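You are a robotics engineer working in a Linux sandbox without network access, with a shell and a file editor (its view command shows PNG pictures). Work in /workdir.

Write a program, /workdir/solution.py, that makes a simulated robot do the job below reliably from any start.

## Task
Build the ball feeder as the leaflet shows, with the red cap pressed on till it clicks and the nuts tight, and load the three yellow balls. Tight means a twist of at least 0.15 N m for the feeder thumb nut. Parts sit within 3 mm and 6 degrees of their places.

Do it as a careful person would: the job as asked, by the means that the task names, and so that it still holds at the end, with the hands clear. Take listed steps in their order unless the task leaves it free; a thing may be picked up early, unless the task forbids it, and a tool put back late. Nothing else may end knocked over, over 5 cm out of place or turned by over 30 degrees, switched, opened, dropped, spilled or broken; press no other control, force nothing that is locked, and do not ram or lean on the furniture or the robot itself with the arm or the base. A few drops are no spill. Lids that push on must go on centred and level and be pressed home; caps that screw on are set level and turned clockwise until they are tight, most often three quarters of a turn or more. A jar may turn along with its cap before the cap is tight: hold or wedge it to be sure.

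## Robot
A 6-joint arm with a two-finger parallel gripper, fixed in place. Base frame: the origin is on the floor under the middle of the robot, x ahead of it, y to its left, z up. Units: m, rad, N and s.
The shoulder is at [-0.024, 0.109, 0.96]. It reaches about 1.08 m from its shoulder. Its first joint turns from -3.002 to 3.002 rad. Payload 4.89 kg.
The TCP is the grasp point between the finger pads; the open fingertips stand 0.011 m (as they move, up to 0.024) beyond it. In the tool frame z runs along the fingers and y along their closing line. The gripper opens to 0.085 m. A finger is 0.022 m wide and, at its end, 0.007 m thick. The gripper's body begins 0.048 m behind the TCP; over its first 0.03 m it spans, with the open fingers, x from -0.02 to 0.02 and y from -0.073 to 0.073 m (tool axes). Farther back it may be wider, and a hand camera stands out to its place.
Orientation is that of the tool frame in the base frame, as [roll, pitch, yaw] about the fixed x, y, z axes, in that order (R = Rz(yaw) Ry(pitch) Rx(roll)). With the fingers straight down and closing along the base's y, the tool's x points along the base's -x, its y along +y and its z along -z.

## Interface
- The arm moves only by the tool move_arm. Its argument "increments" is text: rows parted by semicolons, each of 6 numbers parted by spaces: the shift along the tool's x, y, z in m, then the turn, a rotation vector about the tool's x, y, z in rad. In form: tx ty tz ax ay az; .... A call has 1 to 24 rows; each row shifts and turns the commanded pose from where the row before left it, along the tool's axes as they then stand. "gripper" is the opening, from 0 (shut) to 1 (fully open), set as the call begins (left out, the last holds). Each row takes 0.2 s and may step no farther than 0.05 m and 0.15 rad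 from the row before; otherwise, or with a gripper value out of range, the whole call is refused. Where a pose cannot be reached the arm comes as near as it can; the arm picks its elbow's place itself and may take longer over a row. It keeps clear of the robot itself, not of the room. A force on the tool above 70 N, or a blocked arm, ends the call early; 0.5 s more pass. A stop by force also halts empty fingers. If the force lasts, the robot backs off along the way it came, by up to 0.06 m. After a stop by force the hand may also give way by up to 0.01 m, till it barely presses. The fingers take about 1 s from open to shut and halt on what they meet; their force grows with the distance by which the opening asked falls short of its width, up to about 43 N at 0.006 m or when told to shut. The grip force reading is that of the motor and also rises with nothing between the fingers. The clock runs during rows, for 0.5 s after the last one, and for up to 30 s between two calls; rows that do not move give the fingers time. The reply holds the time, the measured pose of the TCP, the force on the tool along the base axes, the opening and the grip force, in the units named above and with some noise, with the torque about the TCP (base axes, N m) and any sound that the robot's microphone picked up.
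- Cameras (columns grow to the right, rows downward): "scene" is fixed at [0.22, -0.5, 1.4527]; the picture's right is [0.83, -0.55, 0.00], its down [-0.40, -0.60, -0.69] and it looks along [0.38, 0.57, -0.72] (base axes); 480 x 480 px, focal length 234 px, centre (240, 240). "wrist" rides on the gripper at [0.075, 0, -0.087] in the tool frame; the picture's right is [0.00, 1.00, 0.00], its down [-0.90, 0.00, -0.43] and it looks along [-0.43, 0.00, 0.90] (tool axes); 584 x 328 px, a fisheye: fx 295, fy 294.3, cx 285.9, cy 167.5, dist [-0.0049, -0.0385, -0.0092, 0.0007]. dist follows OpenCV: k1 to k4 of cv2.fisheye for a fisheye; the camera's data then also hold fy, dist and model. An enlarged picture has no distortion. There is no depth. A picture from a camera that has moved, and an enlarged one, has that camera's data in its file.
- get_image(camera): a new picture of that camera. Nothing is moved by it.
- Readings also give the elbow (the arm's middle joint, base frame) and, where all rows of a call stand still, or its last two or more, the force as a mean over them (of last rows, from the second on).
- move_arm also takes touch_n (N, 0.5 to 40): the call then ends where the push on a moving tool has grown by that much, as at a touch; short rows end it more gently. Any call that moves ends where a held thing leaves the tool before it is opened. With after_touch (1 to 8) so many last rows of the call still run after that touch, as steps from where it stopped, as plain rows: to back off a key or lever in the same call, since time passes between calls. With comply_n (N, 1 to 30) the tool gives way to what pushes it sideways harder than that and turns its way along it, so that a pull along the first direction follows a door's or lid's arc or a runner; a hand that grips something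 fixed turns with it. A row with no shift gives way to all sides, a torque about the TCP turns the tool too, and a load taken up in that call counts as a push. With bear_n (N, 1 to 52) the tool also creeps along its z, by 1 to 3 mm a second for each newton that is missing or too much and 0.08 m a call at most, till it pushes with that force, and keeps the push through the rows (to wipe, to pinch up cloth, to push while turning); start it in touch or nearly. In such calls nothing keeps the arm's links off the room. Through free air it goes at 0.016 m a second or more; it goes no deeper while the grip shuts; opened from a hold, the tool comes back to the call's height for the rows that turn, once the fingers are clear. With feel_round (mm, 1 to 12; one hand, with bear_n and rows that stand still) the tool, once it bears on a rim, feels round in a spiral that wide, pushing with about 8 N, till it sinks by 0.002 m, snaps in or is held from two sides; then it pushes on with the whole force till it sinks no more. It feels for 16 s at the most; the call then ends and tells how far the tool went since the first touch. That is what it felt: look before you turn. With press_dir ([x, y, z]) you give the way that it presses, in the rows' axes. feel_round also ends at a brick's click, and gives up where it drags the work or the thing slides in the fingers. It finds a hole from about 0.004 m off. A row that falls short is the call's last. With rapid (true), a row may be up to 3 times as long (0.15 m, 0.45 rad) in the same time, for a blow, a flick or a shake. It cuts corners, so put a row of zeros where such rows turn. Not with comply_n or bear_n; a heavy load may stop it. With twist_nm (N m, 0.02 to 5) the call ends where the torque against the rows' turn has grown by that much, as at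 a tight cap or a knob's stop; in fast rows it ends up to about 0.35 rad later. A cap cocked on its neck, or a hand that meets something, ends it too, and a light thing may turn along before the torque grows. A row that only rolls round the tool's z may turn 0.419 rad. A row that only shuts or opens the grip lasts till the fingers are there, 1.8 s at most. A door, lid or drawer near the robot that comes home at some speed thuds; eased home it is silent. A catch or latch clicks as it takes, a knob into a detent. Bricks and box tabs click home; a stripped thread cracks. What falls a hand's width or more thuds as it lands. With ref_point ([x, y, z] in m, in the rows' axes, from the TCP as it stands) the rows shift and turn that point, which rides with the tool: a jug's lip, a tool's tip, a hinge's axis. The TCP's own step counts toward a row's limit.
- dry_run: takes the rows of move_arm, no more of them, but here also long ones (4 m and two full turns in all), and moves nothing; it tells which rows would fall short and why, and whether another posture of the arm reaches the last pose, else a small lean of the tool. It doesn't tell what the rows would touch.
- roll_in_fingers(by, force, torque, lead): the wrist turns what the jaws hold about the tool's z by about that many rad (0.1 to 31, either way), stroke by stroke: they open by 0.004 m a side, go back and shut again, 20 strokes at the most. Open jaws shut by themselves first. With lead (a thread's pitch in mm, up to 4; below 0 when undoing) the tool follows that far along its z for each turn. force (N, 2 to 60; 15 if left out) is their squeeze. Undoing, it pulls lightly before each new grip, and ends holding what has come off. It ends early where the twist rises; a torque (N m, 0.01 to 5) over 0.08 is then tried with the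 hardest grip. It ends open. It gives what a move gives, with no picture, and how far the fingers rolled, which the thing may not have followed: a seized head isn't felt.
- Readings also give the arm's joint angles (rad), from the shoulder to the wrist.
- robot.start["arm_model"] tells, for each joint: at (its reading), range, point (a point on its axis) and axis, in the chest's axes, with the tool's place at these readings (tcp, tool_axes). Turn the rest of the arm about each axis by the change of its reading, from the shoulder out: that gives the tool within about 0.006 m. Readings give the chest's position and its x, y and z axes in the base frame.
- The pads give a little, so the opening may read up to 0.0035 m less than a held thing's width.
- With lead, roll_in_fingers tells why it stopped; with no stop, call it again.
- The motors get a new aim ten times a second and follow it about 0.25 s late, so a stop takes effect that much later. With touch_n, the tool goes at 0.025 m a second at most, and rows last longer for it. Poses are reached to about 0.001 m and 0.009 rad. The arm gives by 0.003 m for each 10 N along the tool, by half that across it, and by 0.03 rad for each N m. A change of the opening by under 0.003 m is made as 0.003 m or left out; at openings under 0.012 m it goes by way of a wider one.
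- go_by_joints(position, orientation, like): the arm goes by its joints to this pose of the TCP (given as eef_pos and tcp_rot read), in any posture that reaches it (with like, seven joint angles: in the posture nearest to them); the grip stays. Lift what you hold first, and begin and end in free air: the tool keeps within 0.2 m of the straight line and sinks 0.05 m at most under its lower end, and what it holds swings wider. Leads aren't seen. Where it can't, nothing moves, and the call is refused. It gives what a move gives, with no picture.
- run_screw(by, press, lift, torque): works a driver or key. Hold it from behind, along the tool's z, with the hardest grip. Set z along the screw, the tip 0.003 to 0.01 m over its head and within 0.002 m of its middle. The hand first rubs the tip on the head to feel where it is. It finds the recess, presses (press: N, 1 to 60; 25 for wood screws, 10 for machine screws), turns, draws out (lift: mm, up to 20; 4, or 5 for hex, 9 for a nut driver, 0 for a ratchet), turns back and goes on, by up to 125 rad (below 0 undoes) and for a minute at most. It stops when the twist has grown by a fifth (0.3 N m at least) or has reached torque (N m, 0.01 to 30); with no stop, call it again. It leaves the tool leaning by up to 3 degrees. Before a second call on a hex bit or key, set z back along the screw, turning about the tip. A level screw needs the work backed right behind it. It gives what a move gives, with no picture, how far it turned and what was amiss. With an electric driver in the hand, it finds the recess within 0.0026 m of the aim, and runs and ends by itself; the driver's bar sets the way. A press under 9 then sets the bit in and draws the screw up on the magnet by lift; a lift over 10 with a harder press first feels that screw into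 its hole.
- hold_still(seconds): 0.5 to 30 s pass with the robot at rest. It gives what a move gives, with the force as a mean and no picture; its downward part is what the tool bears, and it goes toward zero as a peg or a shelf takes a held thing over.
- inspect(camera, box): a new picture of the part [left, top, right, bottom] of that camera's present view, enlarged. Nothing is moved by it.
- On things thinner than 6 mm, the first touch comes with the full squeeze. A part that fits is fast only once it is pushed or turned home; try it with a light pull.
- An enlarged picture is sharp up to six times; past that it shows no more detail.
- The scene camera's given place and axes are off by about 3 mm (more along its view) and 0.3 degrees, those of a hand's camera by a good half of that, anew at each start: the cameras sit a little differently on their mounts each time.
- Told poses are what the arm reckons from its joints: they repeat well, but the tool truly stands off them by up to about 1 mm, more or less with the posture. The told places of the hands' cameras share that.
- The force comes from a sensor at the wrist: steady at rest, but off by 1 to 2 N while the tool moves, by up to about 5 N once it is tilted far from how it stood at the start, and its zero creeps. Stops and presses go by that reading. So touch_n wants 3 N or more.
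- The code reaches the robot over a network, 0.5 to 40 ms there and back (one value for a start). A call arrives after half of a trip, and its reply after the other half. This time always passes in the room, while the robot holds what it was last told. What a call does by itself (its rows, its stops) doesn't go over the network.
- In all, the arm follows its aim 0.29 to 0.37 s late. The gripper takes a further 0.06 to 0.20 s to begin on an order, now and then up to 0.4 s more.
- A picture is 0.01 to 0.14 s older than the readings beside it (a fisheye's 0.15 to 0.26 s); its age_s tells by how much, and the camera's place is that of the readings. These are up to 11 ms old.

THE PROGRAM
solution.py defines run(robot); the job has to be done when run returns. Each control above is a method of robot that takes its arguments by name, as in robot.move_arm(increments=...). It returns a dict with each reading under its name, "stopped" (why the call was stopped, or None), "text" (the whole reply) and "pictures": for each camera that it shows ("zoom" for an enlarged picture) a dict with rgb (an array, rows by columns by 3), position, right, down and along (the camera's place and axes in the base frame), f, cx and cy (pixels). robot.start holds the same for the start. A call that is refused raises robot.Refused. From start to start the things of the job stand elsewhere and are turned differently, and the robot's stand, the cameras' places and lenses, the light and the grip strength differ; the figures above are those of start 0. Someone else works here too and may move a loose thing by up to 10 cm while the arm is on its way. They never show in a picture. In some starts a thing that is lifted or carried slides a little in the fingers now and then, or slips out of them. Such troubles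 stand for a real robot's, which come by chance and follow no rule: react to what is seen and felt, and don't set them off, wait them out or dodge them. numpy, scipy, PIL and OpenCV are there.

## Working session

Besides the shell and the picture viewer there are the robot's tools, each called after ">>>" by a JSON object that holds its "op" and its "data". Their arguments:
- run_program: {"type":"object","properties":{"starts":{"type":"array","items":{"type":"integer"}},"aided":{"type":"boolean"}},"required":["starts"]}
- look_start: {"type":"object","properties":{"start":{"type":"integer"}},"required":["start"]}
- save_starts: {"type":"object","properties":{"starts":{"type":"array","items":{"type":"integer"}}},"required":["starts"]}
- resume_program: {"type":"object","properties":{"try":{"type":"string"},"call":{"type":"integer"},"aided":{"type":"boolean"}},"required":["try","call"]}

Start 0 reads:
t: 0.0
eef_pos: [0.3042, 0.3575, 0.9961]
tcp_rot: [3.141, 0.0, -3.14]
force: [0.0, 0.0, 0.0]
ft_torque: [0.0, 0.0, 0.0]
opening: 0.0851
gripper_force: 0.1
joint angles: [0.656, -0.126, 0.0, 2.07, 1.946, 1.571, 0.656]
elbow: [0.0141, -0.0269, 1.382]
chest position: [0.0, 0.0001, 0.96]
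chest axes: [[1.0, 0.0, 0.0], [0.0, 1.0, 0.0], [0.0, 0.0, 1.0]]
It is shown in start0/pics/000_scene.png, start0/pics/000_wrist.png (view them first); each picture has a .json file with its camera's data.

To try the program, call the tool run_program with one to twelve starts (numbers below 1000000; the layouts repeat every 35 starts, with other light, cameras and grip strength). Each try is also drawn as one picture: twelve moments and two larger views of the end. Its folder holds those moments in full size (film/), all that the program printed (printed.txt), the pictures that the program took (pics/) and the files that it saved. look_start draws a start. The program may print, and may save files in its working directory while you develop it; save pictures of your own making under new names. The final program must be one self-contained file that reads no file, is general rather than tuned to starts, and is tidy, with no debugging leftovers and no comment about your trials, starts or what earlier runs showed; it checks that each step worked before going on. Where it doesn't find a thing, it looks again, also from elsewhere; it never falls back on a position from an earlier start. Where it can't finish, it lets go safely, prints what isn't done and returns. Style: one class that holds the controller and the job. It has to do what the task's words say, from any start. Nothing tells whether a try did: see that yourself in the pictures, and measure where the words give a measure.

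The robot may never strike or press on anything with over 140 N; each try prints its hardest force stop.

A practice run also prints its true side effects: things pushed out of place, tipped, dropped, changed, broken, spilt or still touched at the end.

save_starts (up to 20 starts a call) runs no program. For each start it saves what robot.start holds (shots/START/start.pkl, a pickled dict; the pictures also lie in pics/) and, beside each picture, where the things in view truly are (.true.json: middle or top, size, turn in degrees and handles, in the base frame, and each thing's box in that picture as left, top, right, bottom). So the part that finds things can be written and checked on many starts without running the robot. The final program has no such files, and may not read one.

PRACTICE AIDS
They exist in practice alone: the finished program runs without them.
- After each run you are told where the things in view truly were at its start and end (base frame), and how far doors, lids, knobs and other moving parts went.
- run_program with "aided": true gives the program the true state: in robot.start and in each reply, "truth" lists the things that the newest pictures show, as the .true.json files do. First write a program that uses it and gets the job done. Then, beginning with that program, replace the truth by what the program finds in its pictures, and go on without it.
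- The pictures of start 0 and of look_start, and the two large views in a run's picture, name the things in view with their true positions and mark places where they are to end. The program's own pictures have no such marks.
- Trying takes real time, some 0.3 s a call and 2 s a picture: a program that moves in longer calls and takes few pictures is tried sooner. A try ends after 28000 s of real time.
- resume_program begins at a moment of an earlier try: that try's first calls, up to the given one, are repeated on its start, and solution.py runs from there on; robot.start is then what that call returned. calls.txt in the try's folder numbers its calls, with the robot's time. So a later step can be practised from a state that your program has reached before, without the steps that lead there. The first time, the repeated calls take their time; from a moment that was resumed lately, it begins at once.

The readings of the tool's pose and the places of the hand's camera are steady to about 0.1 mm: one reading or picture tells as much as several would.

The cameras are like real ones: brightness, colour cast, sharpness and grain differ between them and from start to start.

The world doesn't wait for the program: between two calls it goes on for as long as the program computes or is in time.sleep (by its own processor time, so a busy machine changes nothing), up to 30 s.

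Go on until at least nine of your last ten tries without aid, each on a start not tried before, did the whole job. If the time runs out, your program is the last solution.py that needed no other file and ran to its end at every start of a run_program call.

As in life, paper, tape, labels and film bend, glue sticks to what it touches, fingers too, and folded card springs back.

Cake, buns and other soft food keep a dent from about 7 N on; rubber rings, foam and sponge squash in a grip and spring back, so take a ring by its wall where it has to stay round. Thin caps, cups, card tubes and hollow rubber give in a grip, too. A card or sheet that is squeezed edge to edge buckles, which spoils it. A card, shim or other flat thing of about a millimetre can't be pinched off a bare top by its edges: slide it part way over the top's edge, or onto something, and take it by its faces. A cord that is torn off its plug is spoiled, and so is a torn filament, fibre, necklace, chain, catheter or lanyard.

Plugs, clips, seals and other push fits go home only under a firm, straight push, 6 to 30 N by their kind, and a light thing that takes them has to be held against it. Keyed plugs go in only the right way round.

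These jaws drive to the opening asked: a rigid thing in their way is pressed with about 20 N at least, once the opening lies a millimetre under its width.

```bash
cd /workdir; ls -laR . | head -50; cat start0/pics/*.json; nproc; free -g; python3 -c "import cv2, numpy, scipy; print(cv2.__version__, numpy.__version__, scipy.__version__)"; python3 --version
```

```text
.:
total 16
drwxr-xr-x  4 agent agent 4096 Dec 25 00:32 .
drwxr-xr-x 22 root  root  4096 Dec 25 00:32 ..
drwxr-xr-x  2 agent agent 4096 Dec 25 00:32 pics
drwxr-xr-x  3 agent agent 4096 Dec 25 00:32 start0

./pics:
total 8
drwxr-xr-x 2 agent agent 4096 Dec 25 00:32 .
drwxr-xr-x 4 agent agent 4096 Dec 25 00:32 ..

./start0:
total 12
drwxr-xr-x 3 agent agent 4096 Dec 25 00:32 .
drwxr-xr-x 4 agent agent 4096 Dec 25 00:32 ..
drwxr-xr-x 2 agent agent 4096 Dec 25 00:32 pics

./start0/pics:
total 584
drwxr-xr-x 2 agent agent   4096 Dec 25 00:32 .
drwxr-xr-x 3 agent agent   4096 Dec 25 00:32 ..
-rw-r--r-- 1 agent agent    193 Jan  1  1970 000_scene.json
-rw-r--r-- 1 agent agent 327108 Jan  1  1970 000_scene.png
-rw-r--r-- 1 agent agent    275 Jan  1  1970 000_wrist.json
-rw-r--r-- 1 agent agent 252991 Jan  1  1970 000_wrist.png
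{"position": [0.22, -0.5, 1.4527], "right": [0.8324, -0.5541, 0.0], "down": [-0.4013, -0.6029, -0.6895], "along": [0.3821, 0.574, -0.7243], "f": 233.6, "cx": 240.0, "cy": 240.0, "age_s": 0.044}{"position": [0.2302, 0.3576, 1.0836], "right": [-0.0014, 1.0, -0.0011], "down": [0.9021, 0.0017, 0.4317], "along": [0.4317, -0.0004, -0.9021], "f": 295.0, "cx": 285.9, "cy": 167.5, "fy": 294.3, "dist": [-0.0049, -0.0385, -0.0092, 0.0007], "model": "fisheye", "age_s": 0.196}2
               total        used        free      shared  buff/cache   available
Mem:               3           0           3           0           0           3
Swap:              0           0           0
4.12.0 2.3.5 1.16.1
Python 3.13.15
```

View /workdir/start0/pics/000_scene.png

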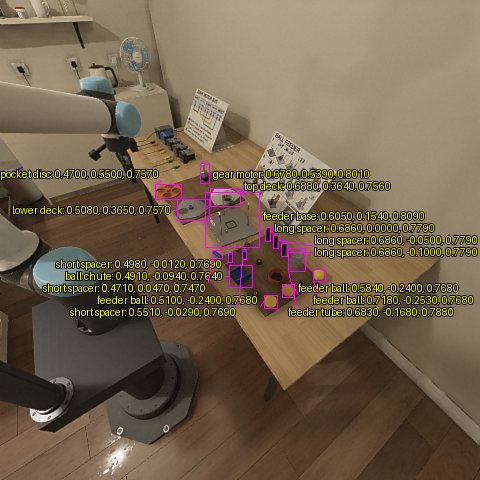

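View /workdir/start0/pics/000_wrist.png

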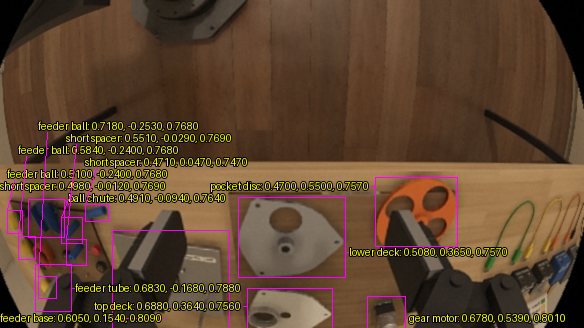

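>>> {"op": "save_starts", "data": {"starts": [0,1,2,3,4,5,6,7,8,9,10,11,12,13,14,15,16,17,18,19]}}

```text
shots/0: start.pkl, pics/000_scene.true.json, pics/000_wrist.true.json
shots/1: start.pkl, pics/000_scene.true.json, pics/000_wrist.true.json
shots/2: start.pkl, pics/000_scene.true.json, pics/000_wrist.true.json
shots/3: start.pkl, pics/000_scene.true.json, pics/000_wrist.true.json
shots/4: start.pkl, pics/000_scene.true.json, pics/000_wrist.true.json
shots/5: start.pkl, pics/000_scene.true.json, pics/000_wrist.true.json
shots/6: start.pkl, pics/000_scene.true.json, pics/000_wrist.true.json
shots/7: start.pkl, pics/000_scene.true.json, pics/000_wrist.true.json
shots/8: start.pkl, pics/000_scene.true.json, pics/000_wrist.true.json
shots/9: start.pkl, pics/000_scene.true.json, pics/000_wrist.true.json
shots/10: start.pkl, pics/000_scene.true.json, pics/000_wrist.true.json
shots/11: start.pkl, pics/000_scene.true.json, pics/000_wrist.true.json
shots/12: start.pkl, pics/000_scene.true.json, pics/000_wrist.true.json
shots/13: start.pkl, pics/000_scene.true.json, pics/000_wrist.true.json
shots/14: start.pkl, pics/000_scene.true.json, pics/000_wrist.true.json
shots/15: start.pkl, pics/000_scene.true.json, pics/000_wrist.true.json
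shots/16: start.pkl, pics/000_scene.true.json, pics/000_wrist.true.json
shots/17: start.pkl, pics/000_scene.true.json, pics/000_wrist.true.json
shots/18: start.pkl, pics/000_scene.true.json, pics/000_wrist.true.json
shots/19: start.pkl, pics/000_scene.true.json, pics/000_wrist.true.json
```

>>> {"op": "look_start", "data": {"start": 1}}

```text
t: 0.0
eef_pos: [0.5553, -0.0947, 1.0495]
tcp_rot: [3.142, 0.0, -3.142]
force: [0.0, 0.0, 0.0]
ft_torque: [0.0, 0.0, 0.0]
opening: 0.0852
gripper_force: 0.1
joint angles: [-0.457, 0.012, 0.0, 1.799, 1.812, 1.571, -0.457]
elbow: [0.068, 0.004, 1.3848]
chest position: [0.0001, 0.0, 0.96]
chest axes: [[1.0, 0.0, 0.0], [0.0, 1.0, 0.0], [0.0, 0.0, 1.0]]
pictures: runs/002_start1/pics/000_scene.png, runs/002_start1/pics/000_wrist.png
```

```bash
cd /workdir; ls -R shots/0 runs; cat shots/0/pics/000_scene.true.json; echo; python3 -c "
import pickle
d=pickle.load(open('shots/0/start.pkl','rb'))
for k,v in d.items():
    if k!='pictures': print(k,v)
for k,v in d['pictures'].items():
    print(k,{a:(b if a!='rgb' else b.shape) for a,b in v.items()})
"
```

```text
runs:
002_start1

runs/002_start1:
pics

runs/002_start1/pics:
000_scene.json
000_scene.png
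000_wrist.json
000_wrist.png

shots/0:
pics
start.pkl

shots/0/pics:
000_scene.json
000_scene.png
000_scene.true.json
000_wrist.json
000_wrist.png
000_wrist.true.json
{"time_s": 0.0, "things": [{"name": "feeder base", "centre": [0.605, 0.154, 0.809], "size": [0.19, 0.176, 0.138], "yaw": -96.0, "tilt": 0, "foot_top_z": [0.74, 0.878], "box": [205, 192, 259, 247]}, {"name": "gear motor", "centre": [0.678, 0.539, 0.801], "size": [0.035, 0.035, 0.107], "yaw": -78.0, "tilt": 0, "foot_top_z": [0.748, 0.855], "box": [200, 163, 209, 183]}, {"name": "ball chute", "centre": [0.491, -0.094, 0.764], "size": [0.079, 0.062, 0.032], "yaw": 94.0, "tilt": 0, "foot_top_z": [0.748, 0.78], "box": [229, 265, 252, 287]}, {"name": "lower deck", "centre": [0.508, 0.365, 0.757], "size": [0.152, 0.146, 0.019], "yaw": -90.0, "tilt": 0, "foot_top_z": [0.748, 0.767], "box": [177, 199, 209, 220]}, {"name": "pocket disc", "centre": [0.47, 0.55, 0.757], "size": [0.13, 0.13, 0.018], "yaw": 149.0, "tilt": 0, "foot_top_z": [0.748, 0.766], "box": [155, 184, 181, 199]}, {"name": "top deck", "centre": [0.688, 0.364, 0.756], "size": [0.152, 0.146, 0.017], "yaw": -90.0, "tilt": 0, "foot_top_z": [0.748, 0.765], "box": [210, 188, 240, 206]}, {"name": "long spacer", "centre": [0.686, 0.0, 0.779], "size": [0.015, 0.015, 0.062], "yaw": -90.0, "tilt": 0, "foot_top_z": [0.748, 0.81], "box": [265, 227, 270, 241]}, {"name": "short spacer", "centre": [0.498, -0.012, 0.769], "size": [0.015, 0.015, 0.042], "yaw": 150.0, "tilt": 0, "foot_top_z": [0.748, 0.79], "box": [228, 252, 232, 262]}, {"name": "feeder ball", "centre": [0.51, -0.24, 0.768], "size": [0.04, 0.04, 0.04], "yaw": -90.0, "tilt": 0, "foot_top_z": [0.748, 0.788], "box": [264, 295, 277, 308]}, {"name": "long spacer", "centre": [0.686, -0.05, 0.779], "size": [0.015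, 0.015, 0.062], "yaw": -90.0, "tilt": 0, "foot_top_z": [0.748, 0.81], "box": [273, 235, 278, 248]}, {"name": "short spacer", "centre": [0.471, 0.047, 0.747], "size": [0.015, 0.015, 0.042], "yaw": -164.0, "tilt": 90, "foot_top_z": [0.737, 0.757], "box": [212, 250, 222, 258]}, {"name": "feeder ball", "centre": [0.584, -0.24, 0.768], "size": [0.04, 0.04, 0.04], "yaw": -90.0, "tilt": 0, "foot_top_z": [0.748, 0.788], "box": [282, 284, 294, 297]}, {"name": "long spacer", "centre": [0.686, -0.1, 0.779], "size": [0.015, 0.015, 0.062], "yaw": -90.0, "tilt": 0, "foot_top_z": [0.748, 0.81], "box": [281, 243, 287, 256]}, {"name": "short spacer", "centre": [0.551, -0.029, 0.769], "size": [0.015, 0.015, 0.042], "yaw": 43.0, "tilt": 0, "foot_top_z": [0.748, 0.79], "box": [242, 249, 246, 259]}, {"name": "feeder ball", "centre": [0.718, -0.253, 0.768], "size": [0.04, 0.04, 0.04], "yaw": 44.0, "tilt": 0, "foot_top_z": [0.748, 0.788], "box": [313, 269, 325, 281]}, {"name": "feeder tube", "centre": [0.683, -0.168, 0.788], "size": [0.049, 0.049, 0.08], "yaw": -90.0, "tilt": 0, "foot_top_z": [0.748, 0.828], "box": [288, 248, 305, 271]}]}
stopped None
text t: 0.0
eef_pos: [0.3042, 0.3575, 0.9961]
tcp_rot: [3.141, 0.0, -3.14]
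force: [0.0, 0.0, 0.0]
ft_torque: [0.0, 0.0, 0.0]
opening: 0.0851
gripper_force: 0.1
joint angles: [0.656, -0.126, 0.0, 2.07, 1.946, 1.571, 0.656]
elbow: [0.0141, -0.0269, 1.382]
chest position: [0.0, 0.0001, 0.96]
chest axes: [[1.0, 0.0, 0.0], [0.0, 1.0, 0.0], [0.0, 0.0, 1.0]]
t 0.0
eef_pos [0.3042, 0.3575, 0.9961]
tcp_rot [3.141, 0.0, -3.14]
force [0.0, 0.0, 0.0]
ft_torque [0.0, 0.0, 0.0]
opening 0.0851
gripper_force 0.1
joint angles [0.656, -0.126, 0.0, 2.07, 1.946, 1.571, 0.656]
elbow [0.0141, -0.0269, 1.382]
chest position [0.0, 0.0001, 0.96]
chest axes [[1.0, 0.0, 0.0], [0.0, 1.0, 0.0], [0.0, 0.0, 1.0]]
arm_model {'at': [0.65694, -0.12479, 0.0, 2.07083, 1.94639, 1.57097, 0.65572], 'range': [[-2.96706, 2.96706], [-1.65806, 1.95477], [0.0, 0.0], [0.03491, 2.86234], [-1.15192, 4.76475], [-2.96706, 2.96706], [-3.05433, 3.05433]], 'point': [[0.06, 0.0, 0.0], [-0.0243, 0.1093, 0.0], [-0.0243, 0.1093, 0.0], [0.0138, -0.0268, 0.4217], [0.3027, 0.196, 0.278], [0.2251, 0.2965, 0.278], [0.3043, 0.3576, 0.1781]], 'axis': [[0.0, 0.0, 1.0], [-0.6106, 0.7919, 0.0], [0.0, 0.0, 0.0], [-0.6106, 0.7919, 0.0], [0.6106, -0.7919, 0.0], [-0.7919, -0.6106, -0.0003], [0.0003, 0.0001, -1.0]], 'slides': [False, False, False, False, False, False, False], 'tcp': [0.3044, 0.3576, 0.036], 'tool_axes': [[-1.0, -0.0011, -0.0003], [-0.0011, 1.0, 0.0001], [0.0003, 0.0001, -1.0]]}
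scene {'position': array([ 0.22  , -0.5   ,  1.4527]), 'right': array([ 0.8324, -0.5541,  0.    ]), 'down': array([-0.4013, -0.6029, -0.6895]), 'along': array([ 0.3821,  0.574 , -0.7243]), 'f': 233.6, 'cx': 240.0, 'cy': 240.0, 'age_s': 0.044, 'rgb': (480, 480, 3)}
wrist {'position': array([0.2302, 0.3576, 1.0836]), 'right': array([-0.0014,  1.    , -0.0011]), 'down': array([0.9021, 0.0017, 0.4317]), 'along': array([ 4.317e-01, -4.000e-04, -9.021e-01]), 'f': 295.0, 'cx': 285.9, 'cy': 167.5, 'fy': 294.3, 'dist': array([-0.0049, -0.0385, -0.0092,  0.0007]), 'model': 'fisheye', 'age_s': 0.196, 'rgb': (328, 584, 3)}
```

View /workdir/runs/002_start1/pics/000_scene.png

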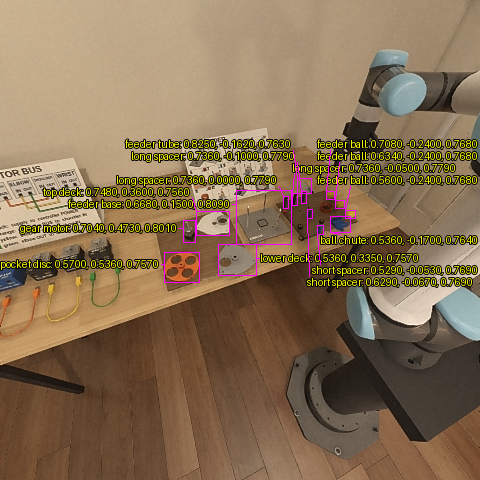

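View /workdir/runs/002_start1/pics/000_wrist.png

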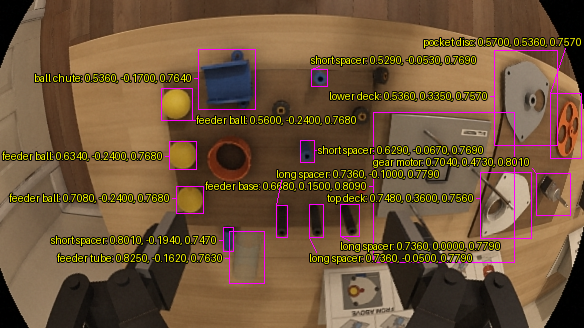

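```bash
cd /workdir; cat > /tmp/t.py <<'E'
import json,pickle,sys
for s in map(int,sys.argv[1:]):
    d=pickle.load(open(f'shots/{s}/start.pkl','rb'))
    print('==',s,d['eef_pos'],d['tcp_rot'],'chest',d['chest position'],'scene',d['pictures']['scene']['position'],d['pictures']['scene']['f'], 'sh', d['arm_model']['point'][0])
    seen=[]
    for c in('scene','wrist'):
        for t in json.load(open(f'shots/{s}/pics/000_{c}.true.json'))['things']:
            k=(t['name'],tuple(t['centre']))
            if k in [x[0] for x in seen]: continue
            seen.append((k,t))
    for k,t in sorted(seen,key=lambda x:x[0]):
        print('  %-16s'%t['name'],t['centre'],t['yaw'],t['tilt'],t['foot_top_z'],t['size'],{a:b for a,b in t.items() if a not in('name','centre','yaw','tilt','foot_top_z','box','size')} or '')
E
python3 /tmp/t.py 1 2 3 4 5 6
```

```text
== 1 [0.5553, -0.0947, 1.0495] [3.142, 0.0, -3.142] chest [0.0001, 0.0, 0.96] scene [0.05   0.5    1.4528] 219.4 sh [0.06, 0.0, 0.0]
  ball chute       [0.536, -0.17, 0.764] 5.0 0 [0.748, 0.78] [0.079, 0.062, 0.032] 
  feeder ball      [0.56, -0.24, 0.768] -90.0 0 [0.748, 0.788] [0.04, 0.04, 0.04] 
  feeder ball      [0.634, -0.24, 0.768] -90.0 0 [0.748, 0.788] [0.04, 0.04, 0.04] 
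  feeder ball      [0.708, -0.24, 0.768] -90.0 0 [0.748, 0.788] [0.04, 0.04, 0.04] 
  feeder base      [0.668, 0.15, 0.809] -90.0 0 [0.74, 0.878] [0.19, 0.176, 0.138] 
  feeder tube      [0.825, -0.162, 0.763] -99.0 90 [0.734, 0.793] [0.049, 0.049, 0.08] 
  gear motor       [0.704, 0.473, 0.801] 144.0 0 [0.748, 0.855] [0.035, 0.035, 0.107] 
  long spacer      [0.736, -0.1, 0.779] -90.0 0 [0.748, 0.81] [0.015, 0.015, 0.062] 
  long spacer      [0.736, -0.05, 0.779] -90.0 0 [0.748, 0.81] [0.015, 0.015, 0.062] 
  long spacer      [0.736, 0.0, 0.779] -90.0 0 [0.748, 0.81] [0.015, 0.015, 0.062] 
  lower deck       [0.536, 0.335, 0.757] -179.0 0 [0.748, 0.767] [0.152, 0.146, 0.019] 
  pocket disc      [0.57, 0.536, 0.757] -70.0 0 [0.748, 0.766] [0.13, 0.13, 0.018] 
  short spacer     [0.529, -0.053, 0.769] 129.0 0 [0.748, 0.79] [0.015, 0.015, 0.042] 
  short spacer     [0.629, -0.067, 0.769] -90.0 0 [0.748, 0.79] [0.015, 0.015, 0.042] 
  short spacer     [0.801, -0.194, 0.747] 84.0 90 [0.737, 0.757] [0.015, 0.015, 0.042] 
  top deck         [0.748, 0.36, 0.756] -90.0 0 [0.748, 0.765] [0.152, 0.146, 0.017] 
== 2 [0.5217, 0.205, 0.9849] [-3.14, 0.002, -3.141] chest [-0.0001, 0.0001, 0.9601] scene [ 0.4    -0.5     1.2928] 200.0 sh [0.06, 0.0, 0.0]
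  ball chute       [0.506, -0.106, 0.764] -90.0 0 [0.748, 0.78] [0.079, 0.062, 0.032] 
  feeder ball      [0.477, -0.219, 0.768] -80.0 0 [0.748, 0.788] [0.04, 0.04, 0.04] 
  feeder ball      [0.551, -0.251, 0.768] 23.0 0 [0.748, 0.788] [0.04, 0.04, 0.04] 
  feeder ball      [0.653, -0.248, 0.768] -90.0 0 [0.748, 0.788] [0.04, 0.04, 0.04] 
  feeder base      [0.617, 0.15, 0.809] -93.0 0 [0.74, 0.878] [0.19, 0.176, 0.138] 
  feeder tube      [0.685, -0.172, 0.788] 160.0 0 [0.748, 0.828] [0.049, 0.049, 0.08] 
  gear motor       [0.714, 0.516, 0.801] -42.0 0 [0.748, 0.855] [0.035, 0.035, 0.107] 
  long spacer      [0.68, -0.008, 0.779] -90.0 0 [0.748, 0.81] [0.015, 0.015, 0.062] 
  long spacer      [0.681, -0.108, 0.779] -90.0 0 [0.748, 0.81] [0.015, 0.015, 0.062] 
  long spacer      [0.681, -0.058, 0.779] -90.0 0 [0.748, 0.81] [0.015, 0.015, 0.062] 
  lower deck       [0.514, 0.375, 0.757] -93.0 0 [0.748, 0.767] [0.152, 0.146, 0.019] 
  pocket disc      [0.51, 0.552, 0.757] 96.0 0 [0.748, 0.766] [0.13, 0.13, 0.018] 
  short spacer     [0.625, -0.108, 0.769] -90.0 0 [0.748, 0.79] [0.015, 0.015, 0.042] 
  short spacer     [0.625, -0.058, 0.769] -90.0 0 [0.748, 0.79] [0.015, 0.015, 0.042] 
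  short spacer     [0.696, -0.233, 0.769] -160.0 0 [0.748, 0.79] [0.015, 0.015, 0.042] 
  top deck         [0.694, 0.366, 0.756] -93.0 0 [0.748, 0.765] [0.152, 0.146, 0.017] 
== 3 [0.5246, 0.1976, 1.0801] [3.14, -0.002, 3.138] chest [-0.0002, -0.0, 0.9601] scene [ 0.4    -0.65    1.2928] 201.7 sh [0.06, 0.0, 0.0]
  ball chute       [0.598, -0.202, 0.764] 81.0 0 [0.748, 0.78] [0.079, 0.062, 0.032] 
  feeder ball      [0.61, -0.29, 0.768] -90.0 0 [0.748, 0.788] [0.04, 0.04, 0.04] 
  feeder ball      [0.735, -0.287, 0.768] 91.0 0 [0.748, 0.788] [0.04, 0.04, 0.04] 
  feeder ball      [0.81, -0.281, 0.768] 74.0 0 [0.748, 0.788] [0.04, 0.04, 0.04] 
  feeder base      [0.683, 0.107, 0.809] -88.0 0 [0.74, 0.878] [0.19, 0.176, 0.138] 
  feeder tube      [0.783, -0.218, 0.788] -90.0 0 [0.748, 0.828] [0.049, 0.049, 0.08] 
  gear motor       [0.788, 0.501, 0.801] -76.0 0 [0.748, 0.855] [0.035, 0.035, 0.107] 
  long spacer      [0.786, -0.15, 0.779] -90.0 0 [0.748, 0.81] [0.015, 0.015, 0.062] 
  long spacer      [0.786, -0.1, 0.779] -90.0 0 [0.748, 0.81] [0.015, 0.015, 0.062] 
  long spacer      [0.786, -0.05, 0.779] -90.0 0 [0.748, 0.81] [0.015, 0.015, 0.062] 
  lower deck       [0.624, 0.321, 0.757] -88.0 0 [0.748, 0.767] [0.152, 0.146, 0.019] 
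  pocket disc      [0.655, 0.497, 0.757] 22.0 0 [0.748, 0.766] [0.13, 0.13, 0.018] 
  short spacer     [0.547, -0.135, 0.747] -91.0 90 [0.737, 0.757] [0.015, 0.015, 0.042] 
  short spacer     [0.597, -0.088, 0.769] 85.0 0 [0.748, 0.79] [0.015, 0.015, 0.042] 
  short spacer     [0.734, -0.137, 0.769] 114.0 0 [0.748, 0.79] [0.015, 0.015, 0.042] 
  top deck         [0.804, 0.327, 0.756] -88.0 0 [0.748, 0.765] [0.152, 0.146, 0.017] 
== 4 [0.5047, -0.0205, 1.003] [3.141, 0.0, -3.14] chest [0.0001, 0.0002, 0.9601] scene [0.22   0.5    1.2927] 201.1 sh [0.06, 0.0, 0.0]
  ball chute       [0.511, -0.048, 0.764] -90.0 0 [0.748, 0.78] [0.079, 0.062, 0.032] 
  feeder ball      [0.51, -0.19, 0.768] -90.0 0 [0.748, 0.788] [0.04, 0.04, 0.04] 
  feeder ball      [0.584, -0.19, 0.768] -90.0 0 [0.748, 0.788] [0.04, 0.04, 0.04] 
  feeder ball      [0.658, -0.19, 0.768] -90.0 0 [0.748, 0.788] [0.04, 0.04, 0.04] 
  feeder base      [0.584, 0.203, 0.809] -90.0 0 [0.74, 0.878] [0.19, 0.176, 0.138] 
  feeder tube      [0.683, -0.118, 0.788] -90.0 0 [0.748, 0.828] [0.049, 0.049, 0.08] 
  gear motor       [0.646, 0.546, 0.801] 141.0 0 [0.748, 0.855] [0.035, 0.035, 0.107] 
  loading collar   [0.593, -0.122, 0.761] -90.0 0 [0.748, 0.774] [0.059, 0.059, 0.026] 
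  long spacer      [0.686, -0.05, 0.779] -90.0 0 [0.748, 0.81] [0.015, 0.015, 0.062] 
  long spacer      [0.686, 0.0, 0.779] -90.0 0 [0.748, 0.81] [0.015, 0.015, 0.062] 
  long spacer      [0.686, 0.05, 0.779] -90.0 0 [0.748, 0.81] [0.015, 0.015, 0.062] 
  lower deck       [0.506, 0.414, 0.757] -89.0 0 [0.748, 0.767] [0.152, 0.146, 0.019] 
  pocket disc      [0.503, 0.59, 0.757] -69.0 0 [0.748, 0.766] [0.13, 0.13, 0.018] 
  short spacer     [0.64, -0.037, 0.769] -156.0 0 [0.748, 0.79] [0.015, 0.015, 0.042] 
  short spacer     [0.653, 0.052, 0.769] 32.0 0 [0.748, 0.79] [0.015, 0.015, 0.042] 
  top deck         [0.686, 0.419, 0.756] -89.0 0 [0.748, 0.765] [0.152, 0.146, 0.017] 
== 5 [0.469, -0.2053, 1.0455] [3.142, 0.0, -3.141] chest [-0.0001, -0.0001, 0.9599] scene [0.22   0.5    1.4528] 205.5 sh [0.06, 0.0, 0.0]
  ball chute       [0.497, -0.064, 0.764] -23.0 0 [0.748, 0.78] [0.079, 0.062, 0.032] 
  feeder ball      [0.51, -0.14, 0.768] -90.0 0 [0.748, 0.788] [0.04, 0.04, 0.04] 
  feeder ball      [0.584, -0.14, 0.768] -90.0 0 [0.748, 0.788] [0.04, 0.04, 0.04] 
  feeder ball      [0.687, -0.15, 0.768] -141.0 0 [0.748, 0.788] [0.04, 0.04, 0.04] 
  feeder base      [0.636, 0.255, 0.809] -87.0 0 [0.74, 0.878] [0.19, 0.176, 0.138] 
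  feeder tube      [0.683, -0.068, 0.788] -90.0 0 [0.748, 0.828] [0.049, 0.049, 0.08] 
  gear motor       [0.694, 0.627, 0.801] 17.0 0 [0.748, 0.855] [0.035, 0.035, 0.107] 
  long spacer      [0.686, 0.0, 0.779] -90.0 0 [0.748, 0.81] [0.015, 0.015, 0.062] 
  long spacer      [0.686, 0.05, 0.779] -90.0 0 [0.748, 0.81] [0.015, 0.015, 0.062] 
  long spacer      [0.686, 0.1, 0.779] -90.0 0 [0.748, 0.81] [0.015, 0.015, 0.062] 
  lower deck       [0.505, 0.462, 0.757] -92.0 0 [0.748, 0.767] [0.152, 0.146, 0.019] 
  pocket disc      [0.538, 0.65, 0.757] -4.0 0 [0.748, 0.766] [0.13, 0.13, 0.018] 
  short spacer     [0.528, 0.134, 0.761] -23.0 0 [0.74, 0.782] [0.015, 0.015, 0.042] 
  short spacer     [0.61, -0.001, 0.769] -9.0 0 [0.748, 0.79] [0.015, 0.015, 0.042] 
  short spacer     [0.642, 0.084, 0.769] 148.0 0 [0.748, 0.79] [0.015, 0.015, 0.042] 
  top deck         [0.685, 0.457, 0.756] -92.0 0 [0.748, 0.765] [0.152, 0.146, 0.017] 
== 6 [0.3834, 0.2233, 1.0369] [-3.142, 0.0, 3.14] chest [-0.0001, 0.0001, 0.9601] scene [ 0.4    -0.65    1.4528] 212.2 sh [0.06, 0.0, 0.0]
  ball chute       [0.661, -0.098, 0.764] -90.0 0 [0.748, 0.78] [0.079, 0.062, 0.032] 
  feeder ball      [0.653, -0.178, 0.768] 79.0 0 [0.748, 0.788] [0.04, 0.04, 0.04] 
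  feeder ball      [0.764, -0.239, 0.768] -176.0 0 [0.748, 0.788] [0.04, 0.04, 0.04] 
  feeder ball      [0.845, -0.253, 0.768] -129.0 0 [0.748, 0.788] [0.04, 0.04, 0.04] 
  feeder base      [0.762, 0.144, 0.809] -95.0 0 [0.74, 0.878] [0.19, 0.176, 0.138] 
  feeder tube      [0.833, -0.168, 0.788] -90.0 0 [0.748, 0.828] [0.049, 0.049, 0.08] 
  gear motor       [0.808, 0.543, 0.801] 93.0 0 [0.748, 0.855] [0.035, 0.035, 0.107] 
  loading collar   [0.743, -0.172, 0.761] -90.0 0 [0.748, 0.774] [0.059, 0.059, 0.026] 
  long spacer      [0.836, -0.1, 0.779] -90.0 0 [0.748, 0.81] [0.015, 0.015, 0.062] 
  long spacer      [0.836, -0.05, 0.779] -90.0 0 [0.748, 0.81] [0.015, 0.015, 0.062] 
  long spacer      [0.836, 0.0, 0.779] -90.0 0 [0.748, 0.81] [0.015, 0.015, 0.062] 
  lower deck       [0.652, 0.368, 0.757] -91.0 0 [0.748, 0.767] [0.152, 0.146, 0.019] 
  pocket disc      [0.657, 0.544, 0.757] -71.0 0 [0.748, 0.766] [0.13, 0.13, 0.018] 
  short spacer     [0.735, 0.01, 0.769] 65.0 0 [0.748, 0.79] [0.015, 0.015, 0.042] 
  short spacer     [0.808, -0.015, 0.769] -173.0 0 [0.748, 0.79] [0.015, 0.015, 0.042] 
  top deck         [0.832, 0.364, 0.756] -91.0 0 [0.748, 0.765] [0.152, 0.146, 0.017] 
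```

```bash
cd /workdir; python3 /tmp/t.py $(seq 7 19) | grep -E "==|base|tube|motor|short|collar|nut|cap" | cut -c1-150; python3 -c "
from PIL import Image
ims=[Image.open(f'shots/{s}/pics/000_scene.png').convert('RGB') for s in range(12)]
W=Image.new('RGB',(480*4,480*3))
for i,im in enumerate(ims): W.paste(im,((i%4)*480,(i//4)*480))
W.save('/tmp/scenes.png')
"
```

```text
== 7 [0.4348, -0.2022, 1.0634] [-3.14, -0.002, -3.141] chest [-0.0, 0.0001, 0.9599] scene [0.22   0.5    1.4528] 184.1 sh [0.06, 0.0, 0.0]
  feeder base      [0.718, 0.25, 0.809] -90.0 0 [0.74, 0.878] [0.19, 0.176, 0.138] 
  feeder thumb nut [0.702, 0.074, 0.756] -170.0 0 [0.748, 0.764] [0.024, 0.024, 0.016] 
  feeder thumb nut [0.826, -0.142, 0.756] -14.0 0 [0.748, 0.764] [0.024, 0.024, 0.016] 
  feeder tube      [0.801, -0.069, 0.788] -93.0 0 [0.748, 0.828] [0.049, 0.049, 0.08] 
  gear motor       [0.804, 0.645, 0.801] -37.0 0 [0.748, 0.855] [0.035, 0.035, 0.107] 
  loading collar   [0.711, -0.069, 0.761] -93.0 0 [0.748, 0.774] [0.059, 0.059, 0.026] 
  short spacer     [0.714, 0.148, 0.756] 167.0 63 [0.738, 0.774] [0.015, 0.015, 0.042] 
== 8 [0.5115, 0.225, 1.0666] [-3.141, 0.0, -3.141] chest [-0.0, 0.0001, 0.96] scene [ 0.05   -0.5     1.2928] 182.4 sh [0.06, 0.0, 0.0]
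  feeder base      [0.757, 0.199, 0.809] -11.0 0 [0.74, 0.878] [0.19, 0.176, 0.138] 
  feeder tube      [0.797, -0.119, 0.788] -87.0 0 [0.748, 0.828] [0.049, 0.049, 0.08] 
  gear motor       [0.758, 0.59, 0.801] 34.0 0 [0.748, 0.855] [0.035, 0.035, 0.107] 
  loading collar   [0.707, -0.128, 0.761] -87.0 0 [0.748, 0.774] [0.059, 0.059, 0.026] 
  short spacer     [0.68, 0.039, 0.769] 80.0 0 [0.748, 0.79] [0.015, 0.015, 0.042] 
  short spacer     [0.731, -0.068, 0.769] -56.0 0 [0.748, 0.79] [0.015, 0.015, 0.042] 
== 9 [0.5496, 0.0573, 1.081] [3.141, 0.0, -3.142] chest [-0.0, 0.0001, 0.96] scene [ 0.22   -0.5     1.4527] 235.0 sh [0.06, 0.0, 0.0]
  feeder base      [0.788, 0.209, 0.809] -90.0 0 [0.74, 0.878] [0.19, 0.176, 0.138] 
  feeder tube      [0.904, -0.053, 0.784] -103.0 12 [0.739, 0.829] [0.049, 0.049, 0.08] 
  gear motor       [0.795, 0.58, 0.801] -78.0 0 [0.748, 0.855] [0.035, 0.035, 0.107] 
  short spacer     [0.642, -0.006, 0.769] 179.0 0 [0.748, 0.79] [0.015, 0.015, 0.042] 
  short spacer     [0.693, -0.012, 0.769] -75.0 0 [0.748, 0.79] [0.015, 0.015, 0.042] 
  short spacer     [0.805, 0.073, 0.769] 78.0 0 [0.748, 0.79] [0.015, 0.015, 0.042] 
== 10 [0.5283, 0.138, 1.0832] [-3.141, 0.0, 3.141] chest [0.0001, -0.0, 0.9601] scene [ 0.4    -0.5     1.2928] 234.6 sh [0.06, 0.0, 0.0]
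  feeder base      [0.653, 0.109, 0.809] 4.0 0 [0.74, 0.878] [0.19, 0.176, 0.138] 
  feeder tube      [0.747, -0.2, 0.788] 5.0 0 [0.748, 0.828] [0.049, 0.049, 0.08] 
  gear motor       [0.738, 0.485, 0.801] -78.0 0 [0.748, 0.855] [0.035, 0.035, 0.107] 
  short spacer     [0.501, -0.212, 0.747] 95.0 90 [0.737, 0.757] [0.015, 0.015, 0.042] 
  short spacer     [0.546, -0.073, 0.769] -2.0 0 [0.748, 0.79] [0.015, 0.015, 0.042] 
  short spacer     [0.674, -0.034, 0.769] 33.0 0 [0.748, 0.79] [0.015, 0.015, 0.042] 
== 11 [0.5357, 0.1648, 0.9978] [3.138, 0.0, -3.141] chest [-0.0001, -0.0002, 0.9598] scene [ 0.4    -0.65    1.4528] 192.1 sh [0.06, 0.0, 0.0]
  feeder base      [0.622, 0.214, 0.809] -178.0 0 [0.74, 0.878] [0.19, 0.176, 0.138] 
  feeder tube      [0.8, 0.019, 0.784] 114.0 11 [0.738, 0.829] [0.049, 0.049, 0.08] 
  gear motor       [0.741, 0.578, 0.801] -44.0 0 [0.748, 0.855] [0.035, 0.035, 0.107] 
  short spacer     [0.524, 0.028, 0.769] 49.0 0 [0.748, 0.79] [0.015, 0.015, 0.042] 
  short spacer     [0.559, -0.137, 0.769] 8.0 0 [0.748, 0.79] [0.015, 0.015, 0.042] 
  short spacer     [0.704, 0.023, 0.769] 32.0 0 [0.748, 0.79] [0.015, 0.015, 0.042] 
== 12 [0.5435, 0.3348, 1.0661] [3.142, 0.002, 3.142] chest [-0.0, -0.0001, 0.9598] scene [ 0.4    -0.5     1.4528] 235.2 sh [0.06, 0.0, 0.0]
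  feeder base      [0.659, 0.097, 0.809] -13.0 0 [0.74, 0.878] [0.19, 0.176, 0.138] 
  feeder tube      [0.849, -0.207, 0.784] -111.0 12 [0.739, 0.829] [0.049, 0.049, 0.08] 
  gear motor       [0.753, 0.45, 0.801] 94.0 0 [0.748, 0.855] [0.035, 0.035, 0.107] 
  short spacer     [0.724, -0.3, 0.769] 139.0 0 [0.748, 0.79] [0.015, 0.015, 0.042] 
  short spacer     [0.739, -0.135, 0.769] 106.0 0 [0.748, 0.79] [0.015, 0.015, 0.042] 
  short spacer     [0.758, -0.178, 0.769] 50.0 0 [0.748, 0.79] [0.015, 0.015, 0.042] 
== 13 [0.5601, 0.0246, 1.0791] [3.141, 0.0, 3.142] chest [-0.0, -0.0002, 0.96] scene [ 0.22   -0.5     1.2928] 245.7 sh [0.06, 0.0, 0.0]
  feeder base      [0.793, 0.152, 0.809] -91.0 0 [0.74, 0.878] [0.19, 0.176, 0.138] 
  feeder tube      [0.843, -0.172, 0.788] -89.0 0 [0.748, 0.828] [0.049, 0.049, 0.08] 
  gear motor       [0.83, 0.541, 0.801] -92.0 0 [0.748, 0.855] [0.035, 0.035, 0.107] 
  short spacer     [0.69, -0.029, 0.769] -172.0 0 [0.748, 0.79] [0.015, 0.015, 0.042] 
  short spacer     [0.693, -0.203, 0.769] -112.0 0 [0.748, 0.79] [0.015, 0.015, 0.042] 
  short spacer     [0.788, -0.105, 0.769] -89.0 0 [0.748, 0.79] [0.015, 0.015, 0.042] 
== 14 [0.5201, -0.3768, 1.0296] [-3.142, 0.0, 3.142] chest [0.0, 0.0002, 0.96] scene [0.05   0.65   1.4528] 213.1 sh [0.06, 0.0, 0.0]
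  feeder base      [0.723, 0.196, 0.809] -90.0 0 [0.74, 0.878] [0.19, 0.176, 0.138] 
  feeder tube      [0.783, -0.118, 0.788] -90.0 0 [0.748, 0.828] [0.049, 0.049, 0.08] 
  gear motor       [0.803, 0.604, 0.801] -50.0 0 [0.748, 0.855] [0.035, 0.035, 0.107] 
  loading collar   [0.693, -0.122, 0.761] -90.0 0 [0.748, 0.774] [0.059, 0.059, 0.026] 
  short spacer     [0.626, -0.122, 0.769] 41.0 0 [0.748, 0.79] [0.015, 0.015, 0.042] 
  short spacer     [0.727, 0.018, 0.769] 29.0 0 [0.748, 0.79] [0.015, 0.015, 0.042] 
== 15 [0.5423, 0.1394, 0.9937] [3.14, 0.0, 3.141] chest [0.0, -0.0002, 0.96] scene [ 0.4    -0.65    1.2937] 194.0 sh [0.06, 0.0, 0.0]
  feeder base      [0.738, 0.204, 0.809] -94.0 0 [0.74, 0.878] [0.19, 0.176, 0.138] 
  feeder tube      [0.783, -0.118, 0.788] -90.0 0 [0.748, 0.828] [0.049, 0.049, 0.08] 
  gear motor       [0.799, 0.579, 0.801] 49.0 0 [0.748, 0.855] [0.035, 0.035, 0.107] 
  short spacer     [0.637, -0.048, 0.769] 99.0 0 [0.748, 0.79] [0.015, 0.015, 0.042] 
  short spacer     [0.67, -0.041, 0.769] -27.0 0 [0.748, 0.79] [0.015, 0.015, 0.042] 
  short spacer     [0.731, -0.024, 0.769] -99.0 0 [0.748, 0.79] [0.015, 0.015, 0.042] 
== 16 [0.5602, 0.0157, 1.0667] [3.141, 0.0, -3.141] chest [-0.0, 0.0, 0.9599] scene [ 0.05   -0.65    1.4537] 179.0 sh [0.06, 0.0, 0.0]
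  feeder base      [0.666, 0.238, 0.809] 1.0 0 [0.74, 0.878] [0.19, 0.176, 0.138] 
  feeder tube      [0.795, -0.065, 0.784] 42.0 13 [0.738, 0.831] [0.049, 0.049, 0.08] 
  gear motor       [0.69, 0.594, 0.801] -86.0 0 [0.748, 0.855] [0.035, 0.035, 0.107] 
  short spacer     [0.648, 0.088, 0.769] 125.0 0 [0.748, 0.79] [0.015, 0.015, 0.042] 
  short spacer     [0.665, 0.024, 0.769] 66.0 0 [0.748, 0.79] [0.015, 0.015, 0.042] 
  short spacer     [0.704, -0.014, 0.769] -142.0 0 [0.748, 0.79] [0.015, 0.015, 0.042] 
== 17 [0.3628, -0.2379, 1.0806] [-3.14, 0.0, 3.142] chest [0.0, 0.0001, 0.9601] scene [ 0.4    -0.65    1.4528] 202.1 sh [0.06, 0.0, 0.0]
  feeder base      [0.784, 0.154, 0.809] -84.0 0 [0.74, 0.878] [0.19, 0.176, 0.138] 
  feeder tube      [0.895, -0.059, 0.784] -160.0 12 [0.738, 0.83] [0.049, 0.049, 0.08] 
  gear motor       [0.808, 0.547, 0.801] 152.0 0 [0.748, 0.855] [0.035, 0.035, 0.107] 
  loading collar   [0.743, -0.172, 0.761] -90.0 0 [0.748, 0.774] [0.059, 0.059, 0.026] 
  short spacer     [0.686, -0.206, 0.769] -26.0 0 [0.748, 0.79] [0.015, 0.015, 0.042] 
  short spacer     [0.78, -0.05, 0.769] -90.0 0 [0.748, 0.79] [0.015, 0.015, 0.042] 
== 18 [0.5915, -0.1331, 1.0805] [-3.141, 0.0, 3.142] chest [0.0, 0.0, 0.9601] scene [0.05   0.5    1.4527] 214.0 sh [0.06, 0.0, 0.0]
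  feeder base      [0.723, 0.155, 0.809] -92.0 0 [0.74, 0.878] [0.19, 0.176, 0.138] 
  feeder tube      [0.85, -0.173, 0.788] -89.0 0 [0.748, 0.828] [0.049, 0.049, 0.08] 
  gear motor       [0.847, 0.506, 0.801] -147.0 0 [0.748, 0.855] [0.035, 0.035, 0.107] 
  short spacer     [0.683, 0.0, 0.769] -107.0 0 [0.748, 0.79] [0.015, 0.015, 0.042] 
  short spacer     [0.767, -0.125, 0.769] -9.0 0 [0.748, 0.79] [0.015, 0.015, 0.042] 
  short spacer     [0.795, -0.107, 0.769] -89.0 0 [0.748, 0.79] [0.015, 0.015, 0.042] 
== 19 [0.492, -0.2304, 0.9881] [-3.141, 0.0, -3.142] chest [-0.0, -0.0001, 0.96] scene [ 0.05   -0.65    1.2928] 240.2 sh [0.06, 0.0, 0.0]
  feeder base      [0.604, 0.153, 0.809] 173.0 0 [0.74, 0.878] [0.19, 0.176, 0.138] 
  feeder tube      [0.686, -0.171, 0.788] -91.0 0 [0.748, 0.828] [0.049, 0.049, 0.08] 
  gear motor       [0.649, 0.519, 0.801] 18.0 0 [0.748, 0.855] [0.035, 0.035, 0.107] 
  short spacer     [0.545, 0.025, 0.769] 106.0 0 [0.748, 0.79] [0.015, 0.015, 0.042] 
  short spacer     [0.609, 0.019, 0.769] 107.0 0 [0.748, 0.79] [0.015, 0.015, 0.042] 
  short spacer     [0.624, -0.109, 0.769] 67.0 0 [0.748, 0.79] [0.015, 0.015, 0.042] 
```

View /tmp/scenes.png

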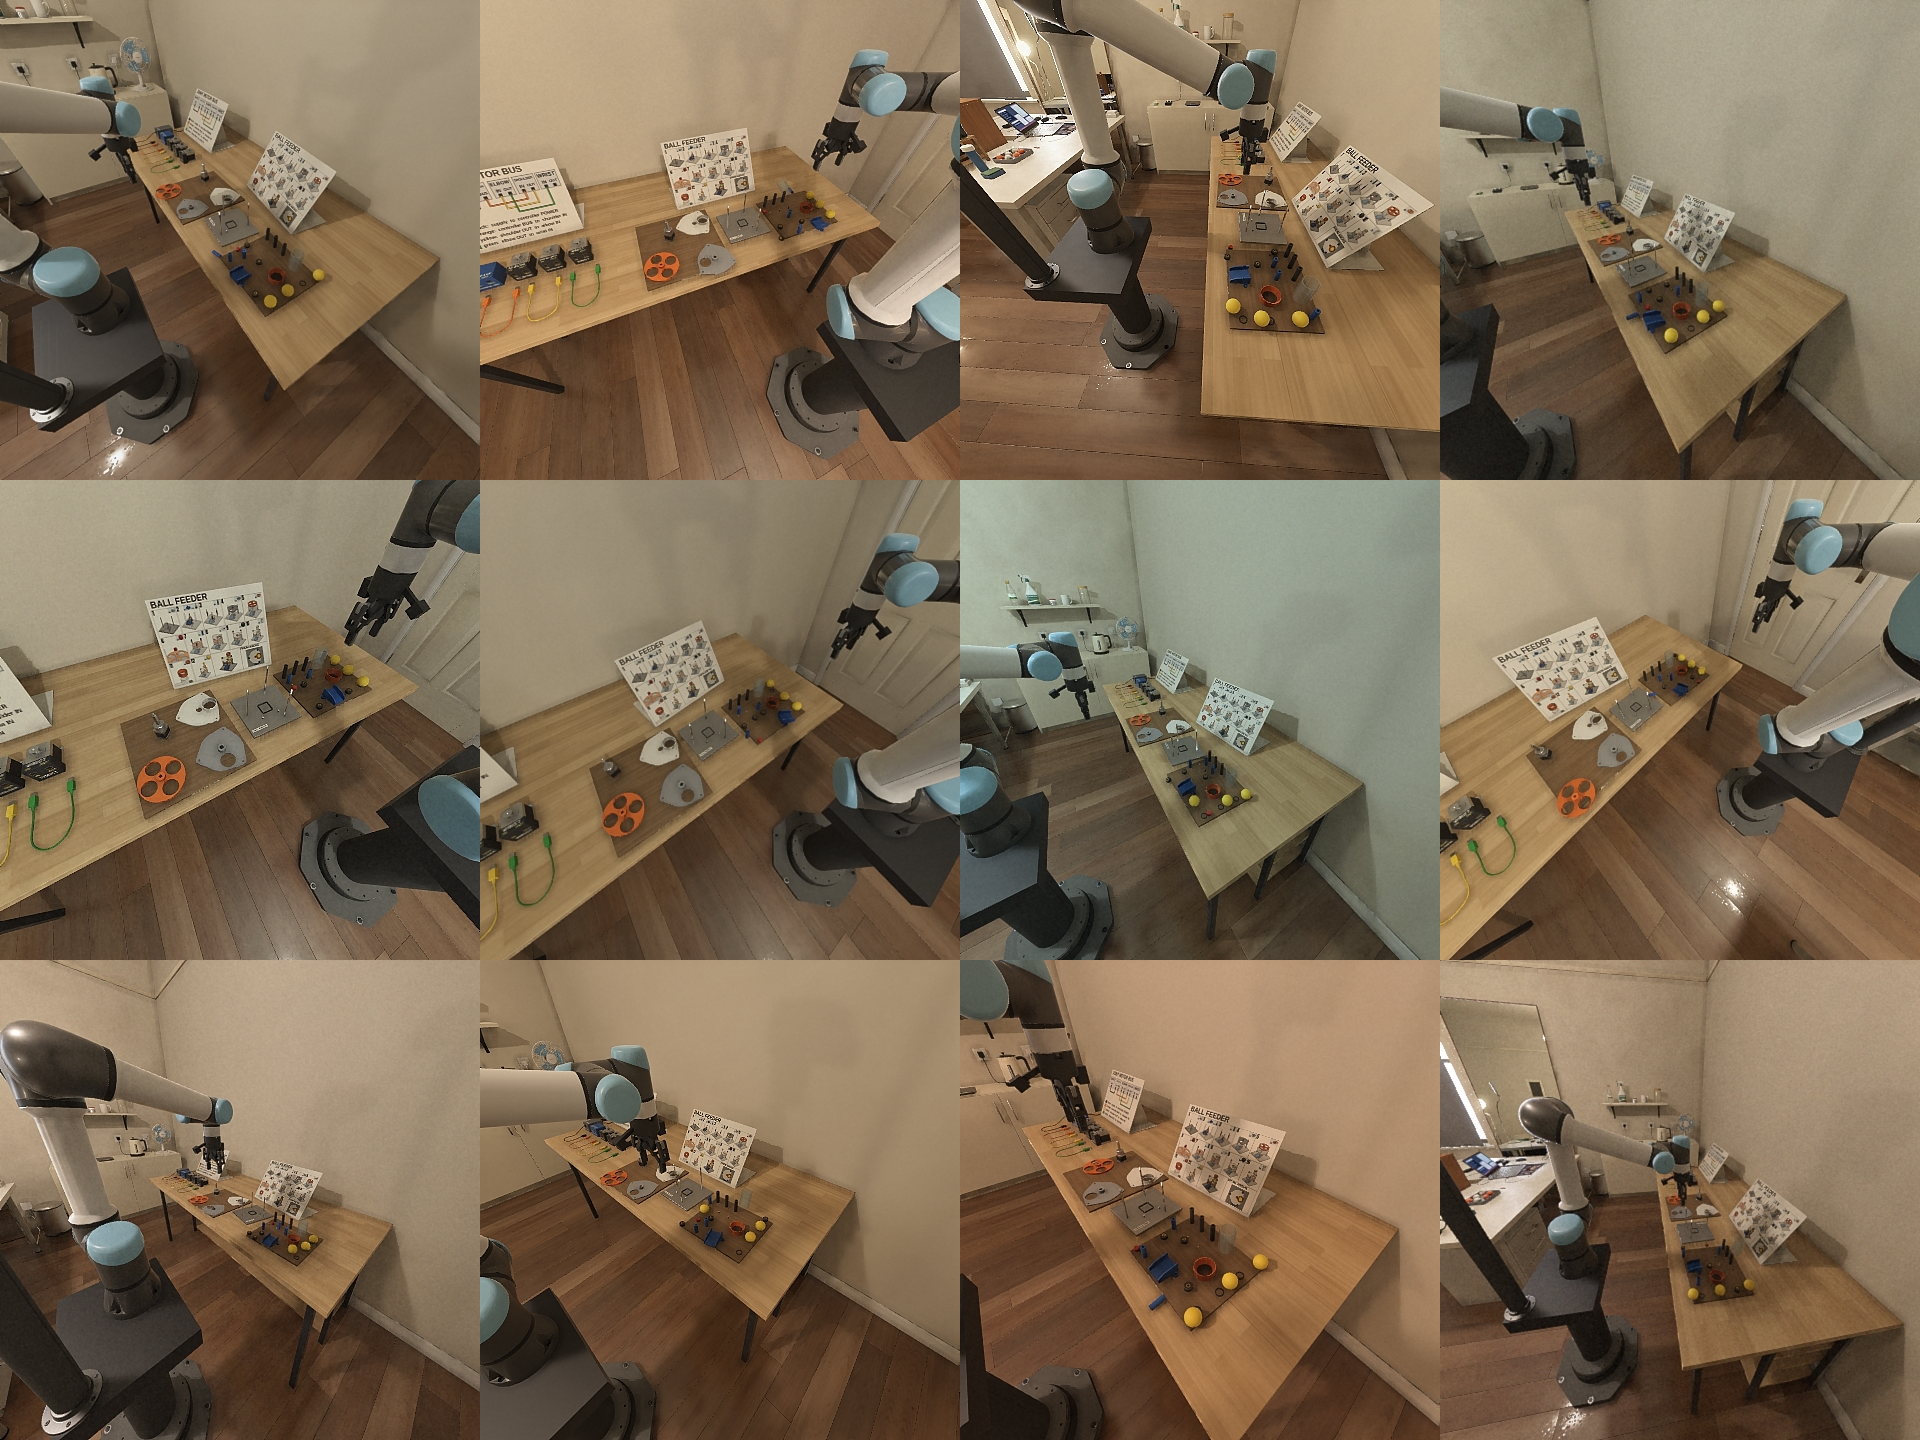

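```bash
mkdir -p /workdir/dev; cd /workdir; cat > dev/base.py <<'E'
import numpy as np, pickle, math
from scipy.spatial.transform import Rotation as Rot
DOWN = np.diag([-1.0, 1.0, -1.0])
def rz(a): return Rot.from_euler('z', a).as_matrix()
def ry(a): return Rot.from_euler('y', a).as_matrix()
def rx(a): return Rot.from_euler('x', a).as_matrix()
class Arm:
    def __init__(s, robot):
        s.r = robot; s.last = robot.start; s.n = 0
        s.sync()
    def sync(s):
        s.p = np.array(s.last['eef_pos'], float); s.R = Rot.from_euler('xyz', s.last['tcp_rot']).as_matrix()
    def rows(s, p, R, step=0.04, turn=0.14):
        rv = Rot.from_matrix(s.R.T @ R).as_rotvec()
        n = max(1, math.ceil(np.linalg.norm(p - s.p) / step), math.ceil(np.linalg.norm(rv) / turn))
        out = []; Rk = s.R
        for k in range(n):
            out.append(np.r_[Rk.T @ (p - s.p) / n, rv / n]); Rk = Rk @ Rot.from_rotvec(rv / n).as_matrix()
        return out
    def go(s, p, R=None, step=0.04, **kw):
        p = np.array(p, float); R = s.R if R is None else R
        rows = s.rows(p, R, step)
        for i in range(0, len(rows), 24):
            s.last = s.r.move_arm(increments='; '.join(' '.join('%.6f' % v for v in r) for r in rows[i:i + 24]), **kw)
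            if s.last['stopped']:
                print('STOP', s.last['stopped']); s.sync(); return s.last
        s.p, s.R = p, R
        return s.last
    def save(s, name, rep):
        pickle.dump(rep, open(name + '.pkl', 'wb'))
    def pic(s, name, cam='wrist'):
        rep = s.r.get_image(camera=cam); s.save(name, rep); return rep
    def zoom(s, name, box, cam='wrist'):
        rep = s.r.inspect(camera=cam, box=list(box)); s.save(name, rep); return rep
E
cat > solution.py <<'E'
import sys, time
sys.path.insert(0, '/workdir/dev')
exec(open('/workdir/dev/base.py').read())
def run(robot):
    a = Arm(robot)
    r = a.go([0.55, 0.15, 1.08], DOWN)
    print(r['text']); print(r.keys(), r['pictures'].keys())
    r = a.pic('a'); print(r['text']); print(r.keys())
    print(r.get('truth'))
    a.go([0.66, 0.15, 1.0], ry(-0.5) @ DOWN)
    r = a.pic('b')
    r = a.zoom('c', [140, 10, 440, 310]); print(r['text']); print({k: (v if k != 'rgb' else v.shape) for k, v in r['pictures']['zoom'].items()})
E
```

```text
(no output)
```

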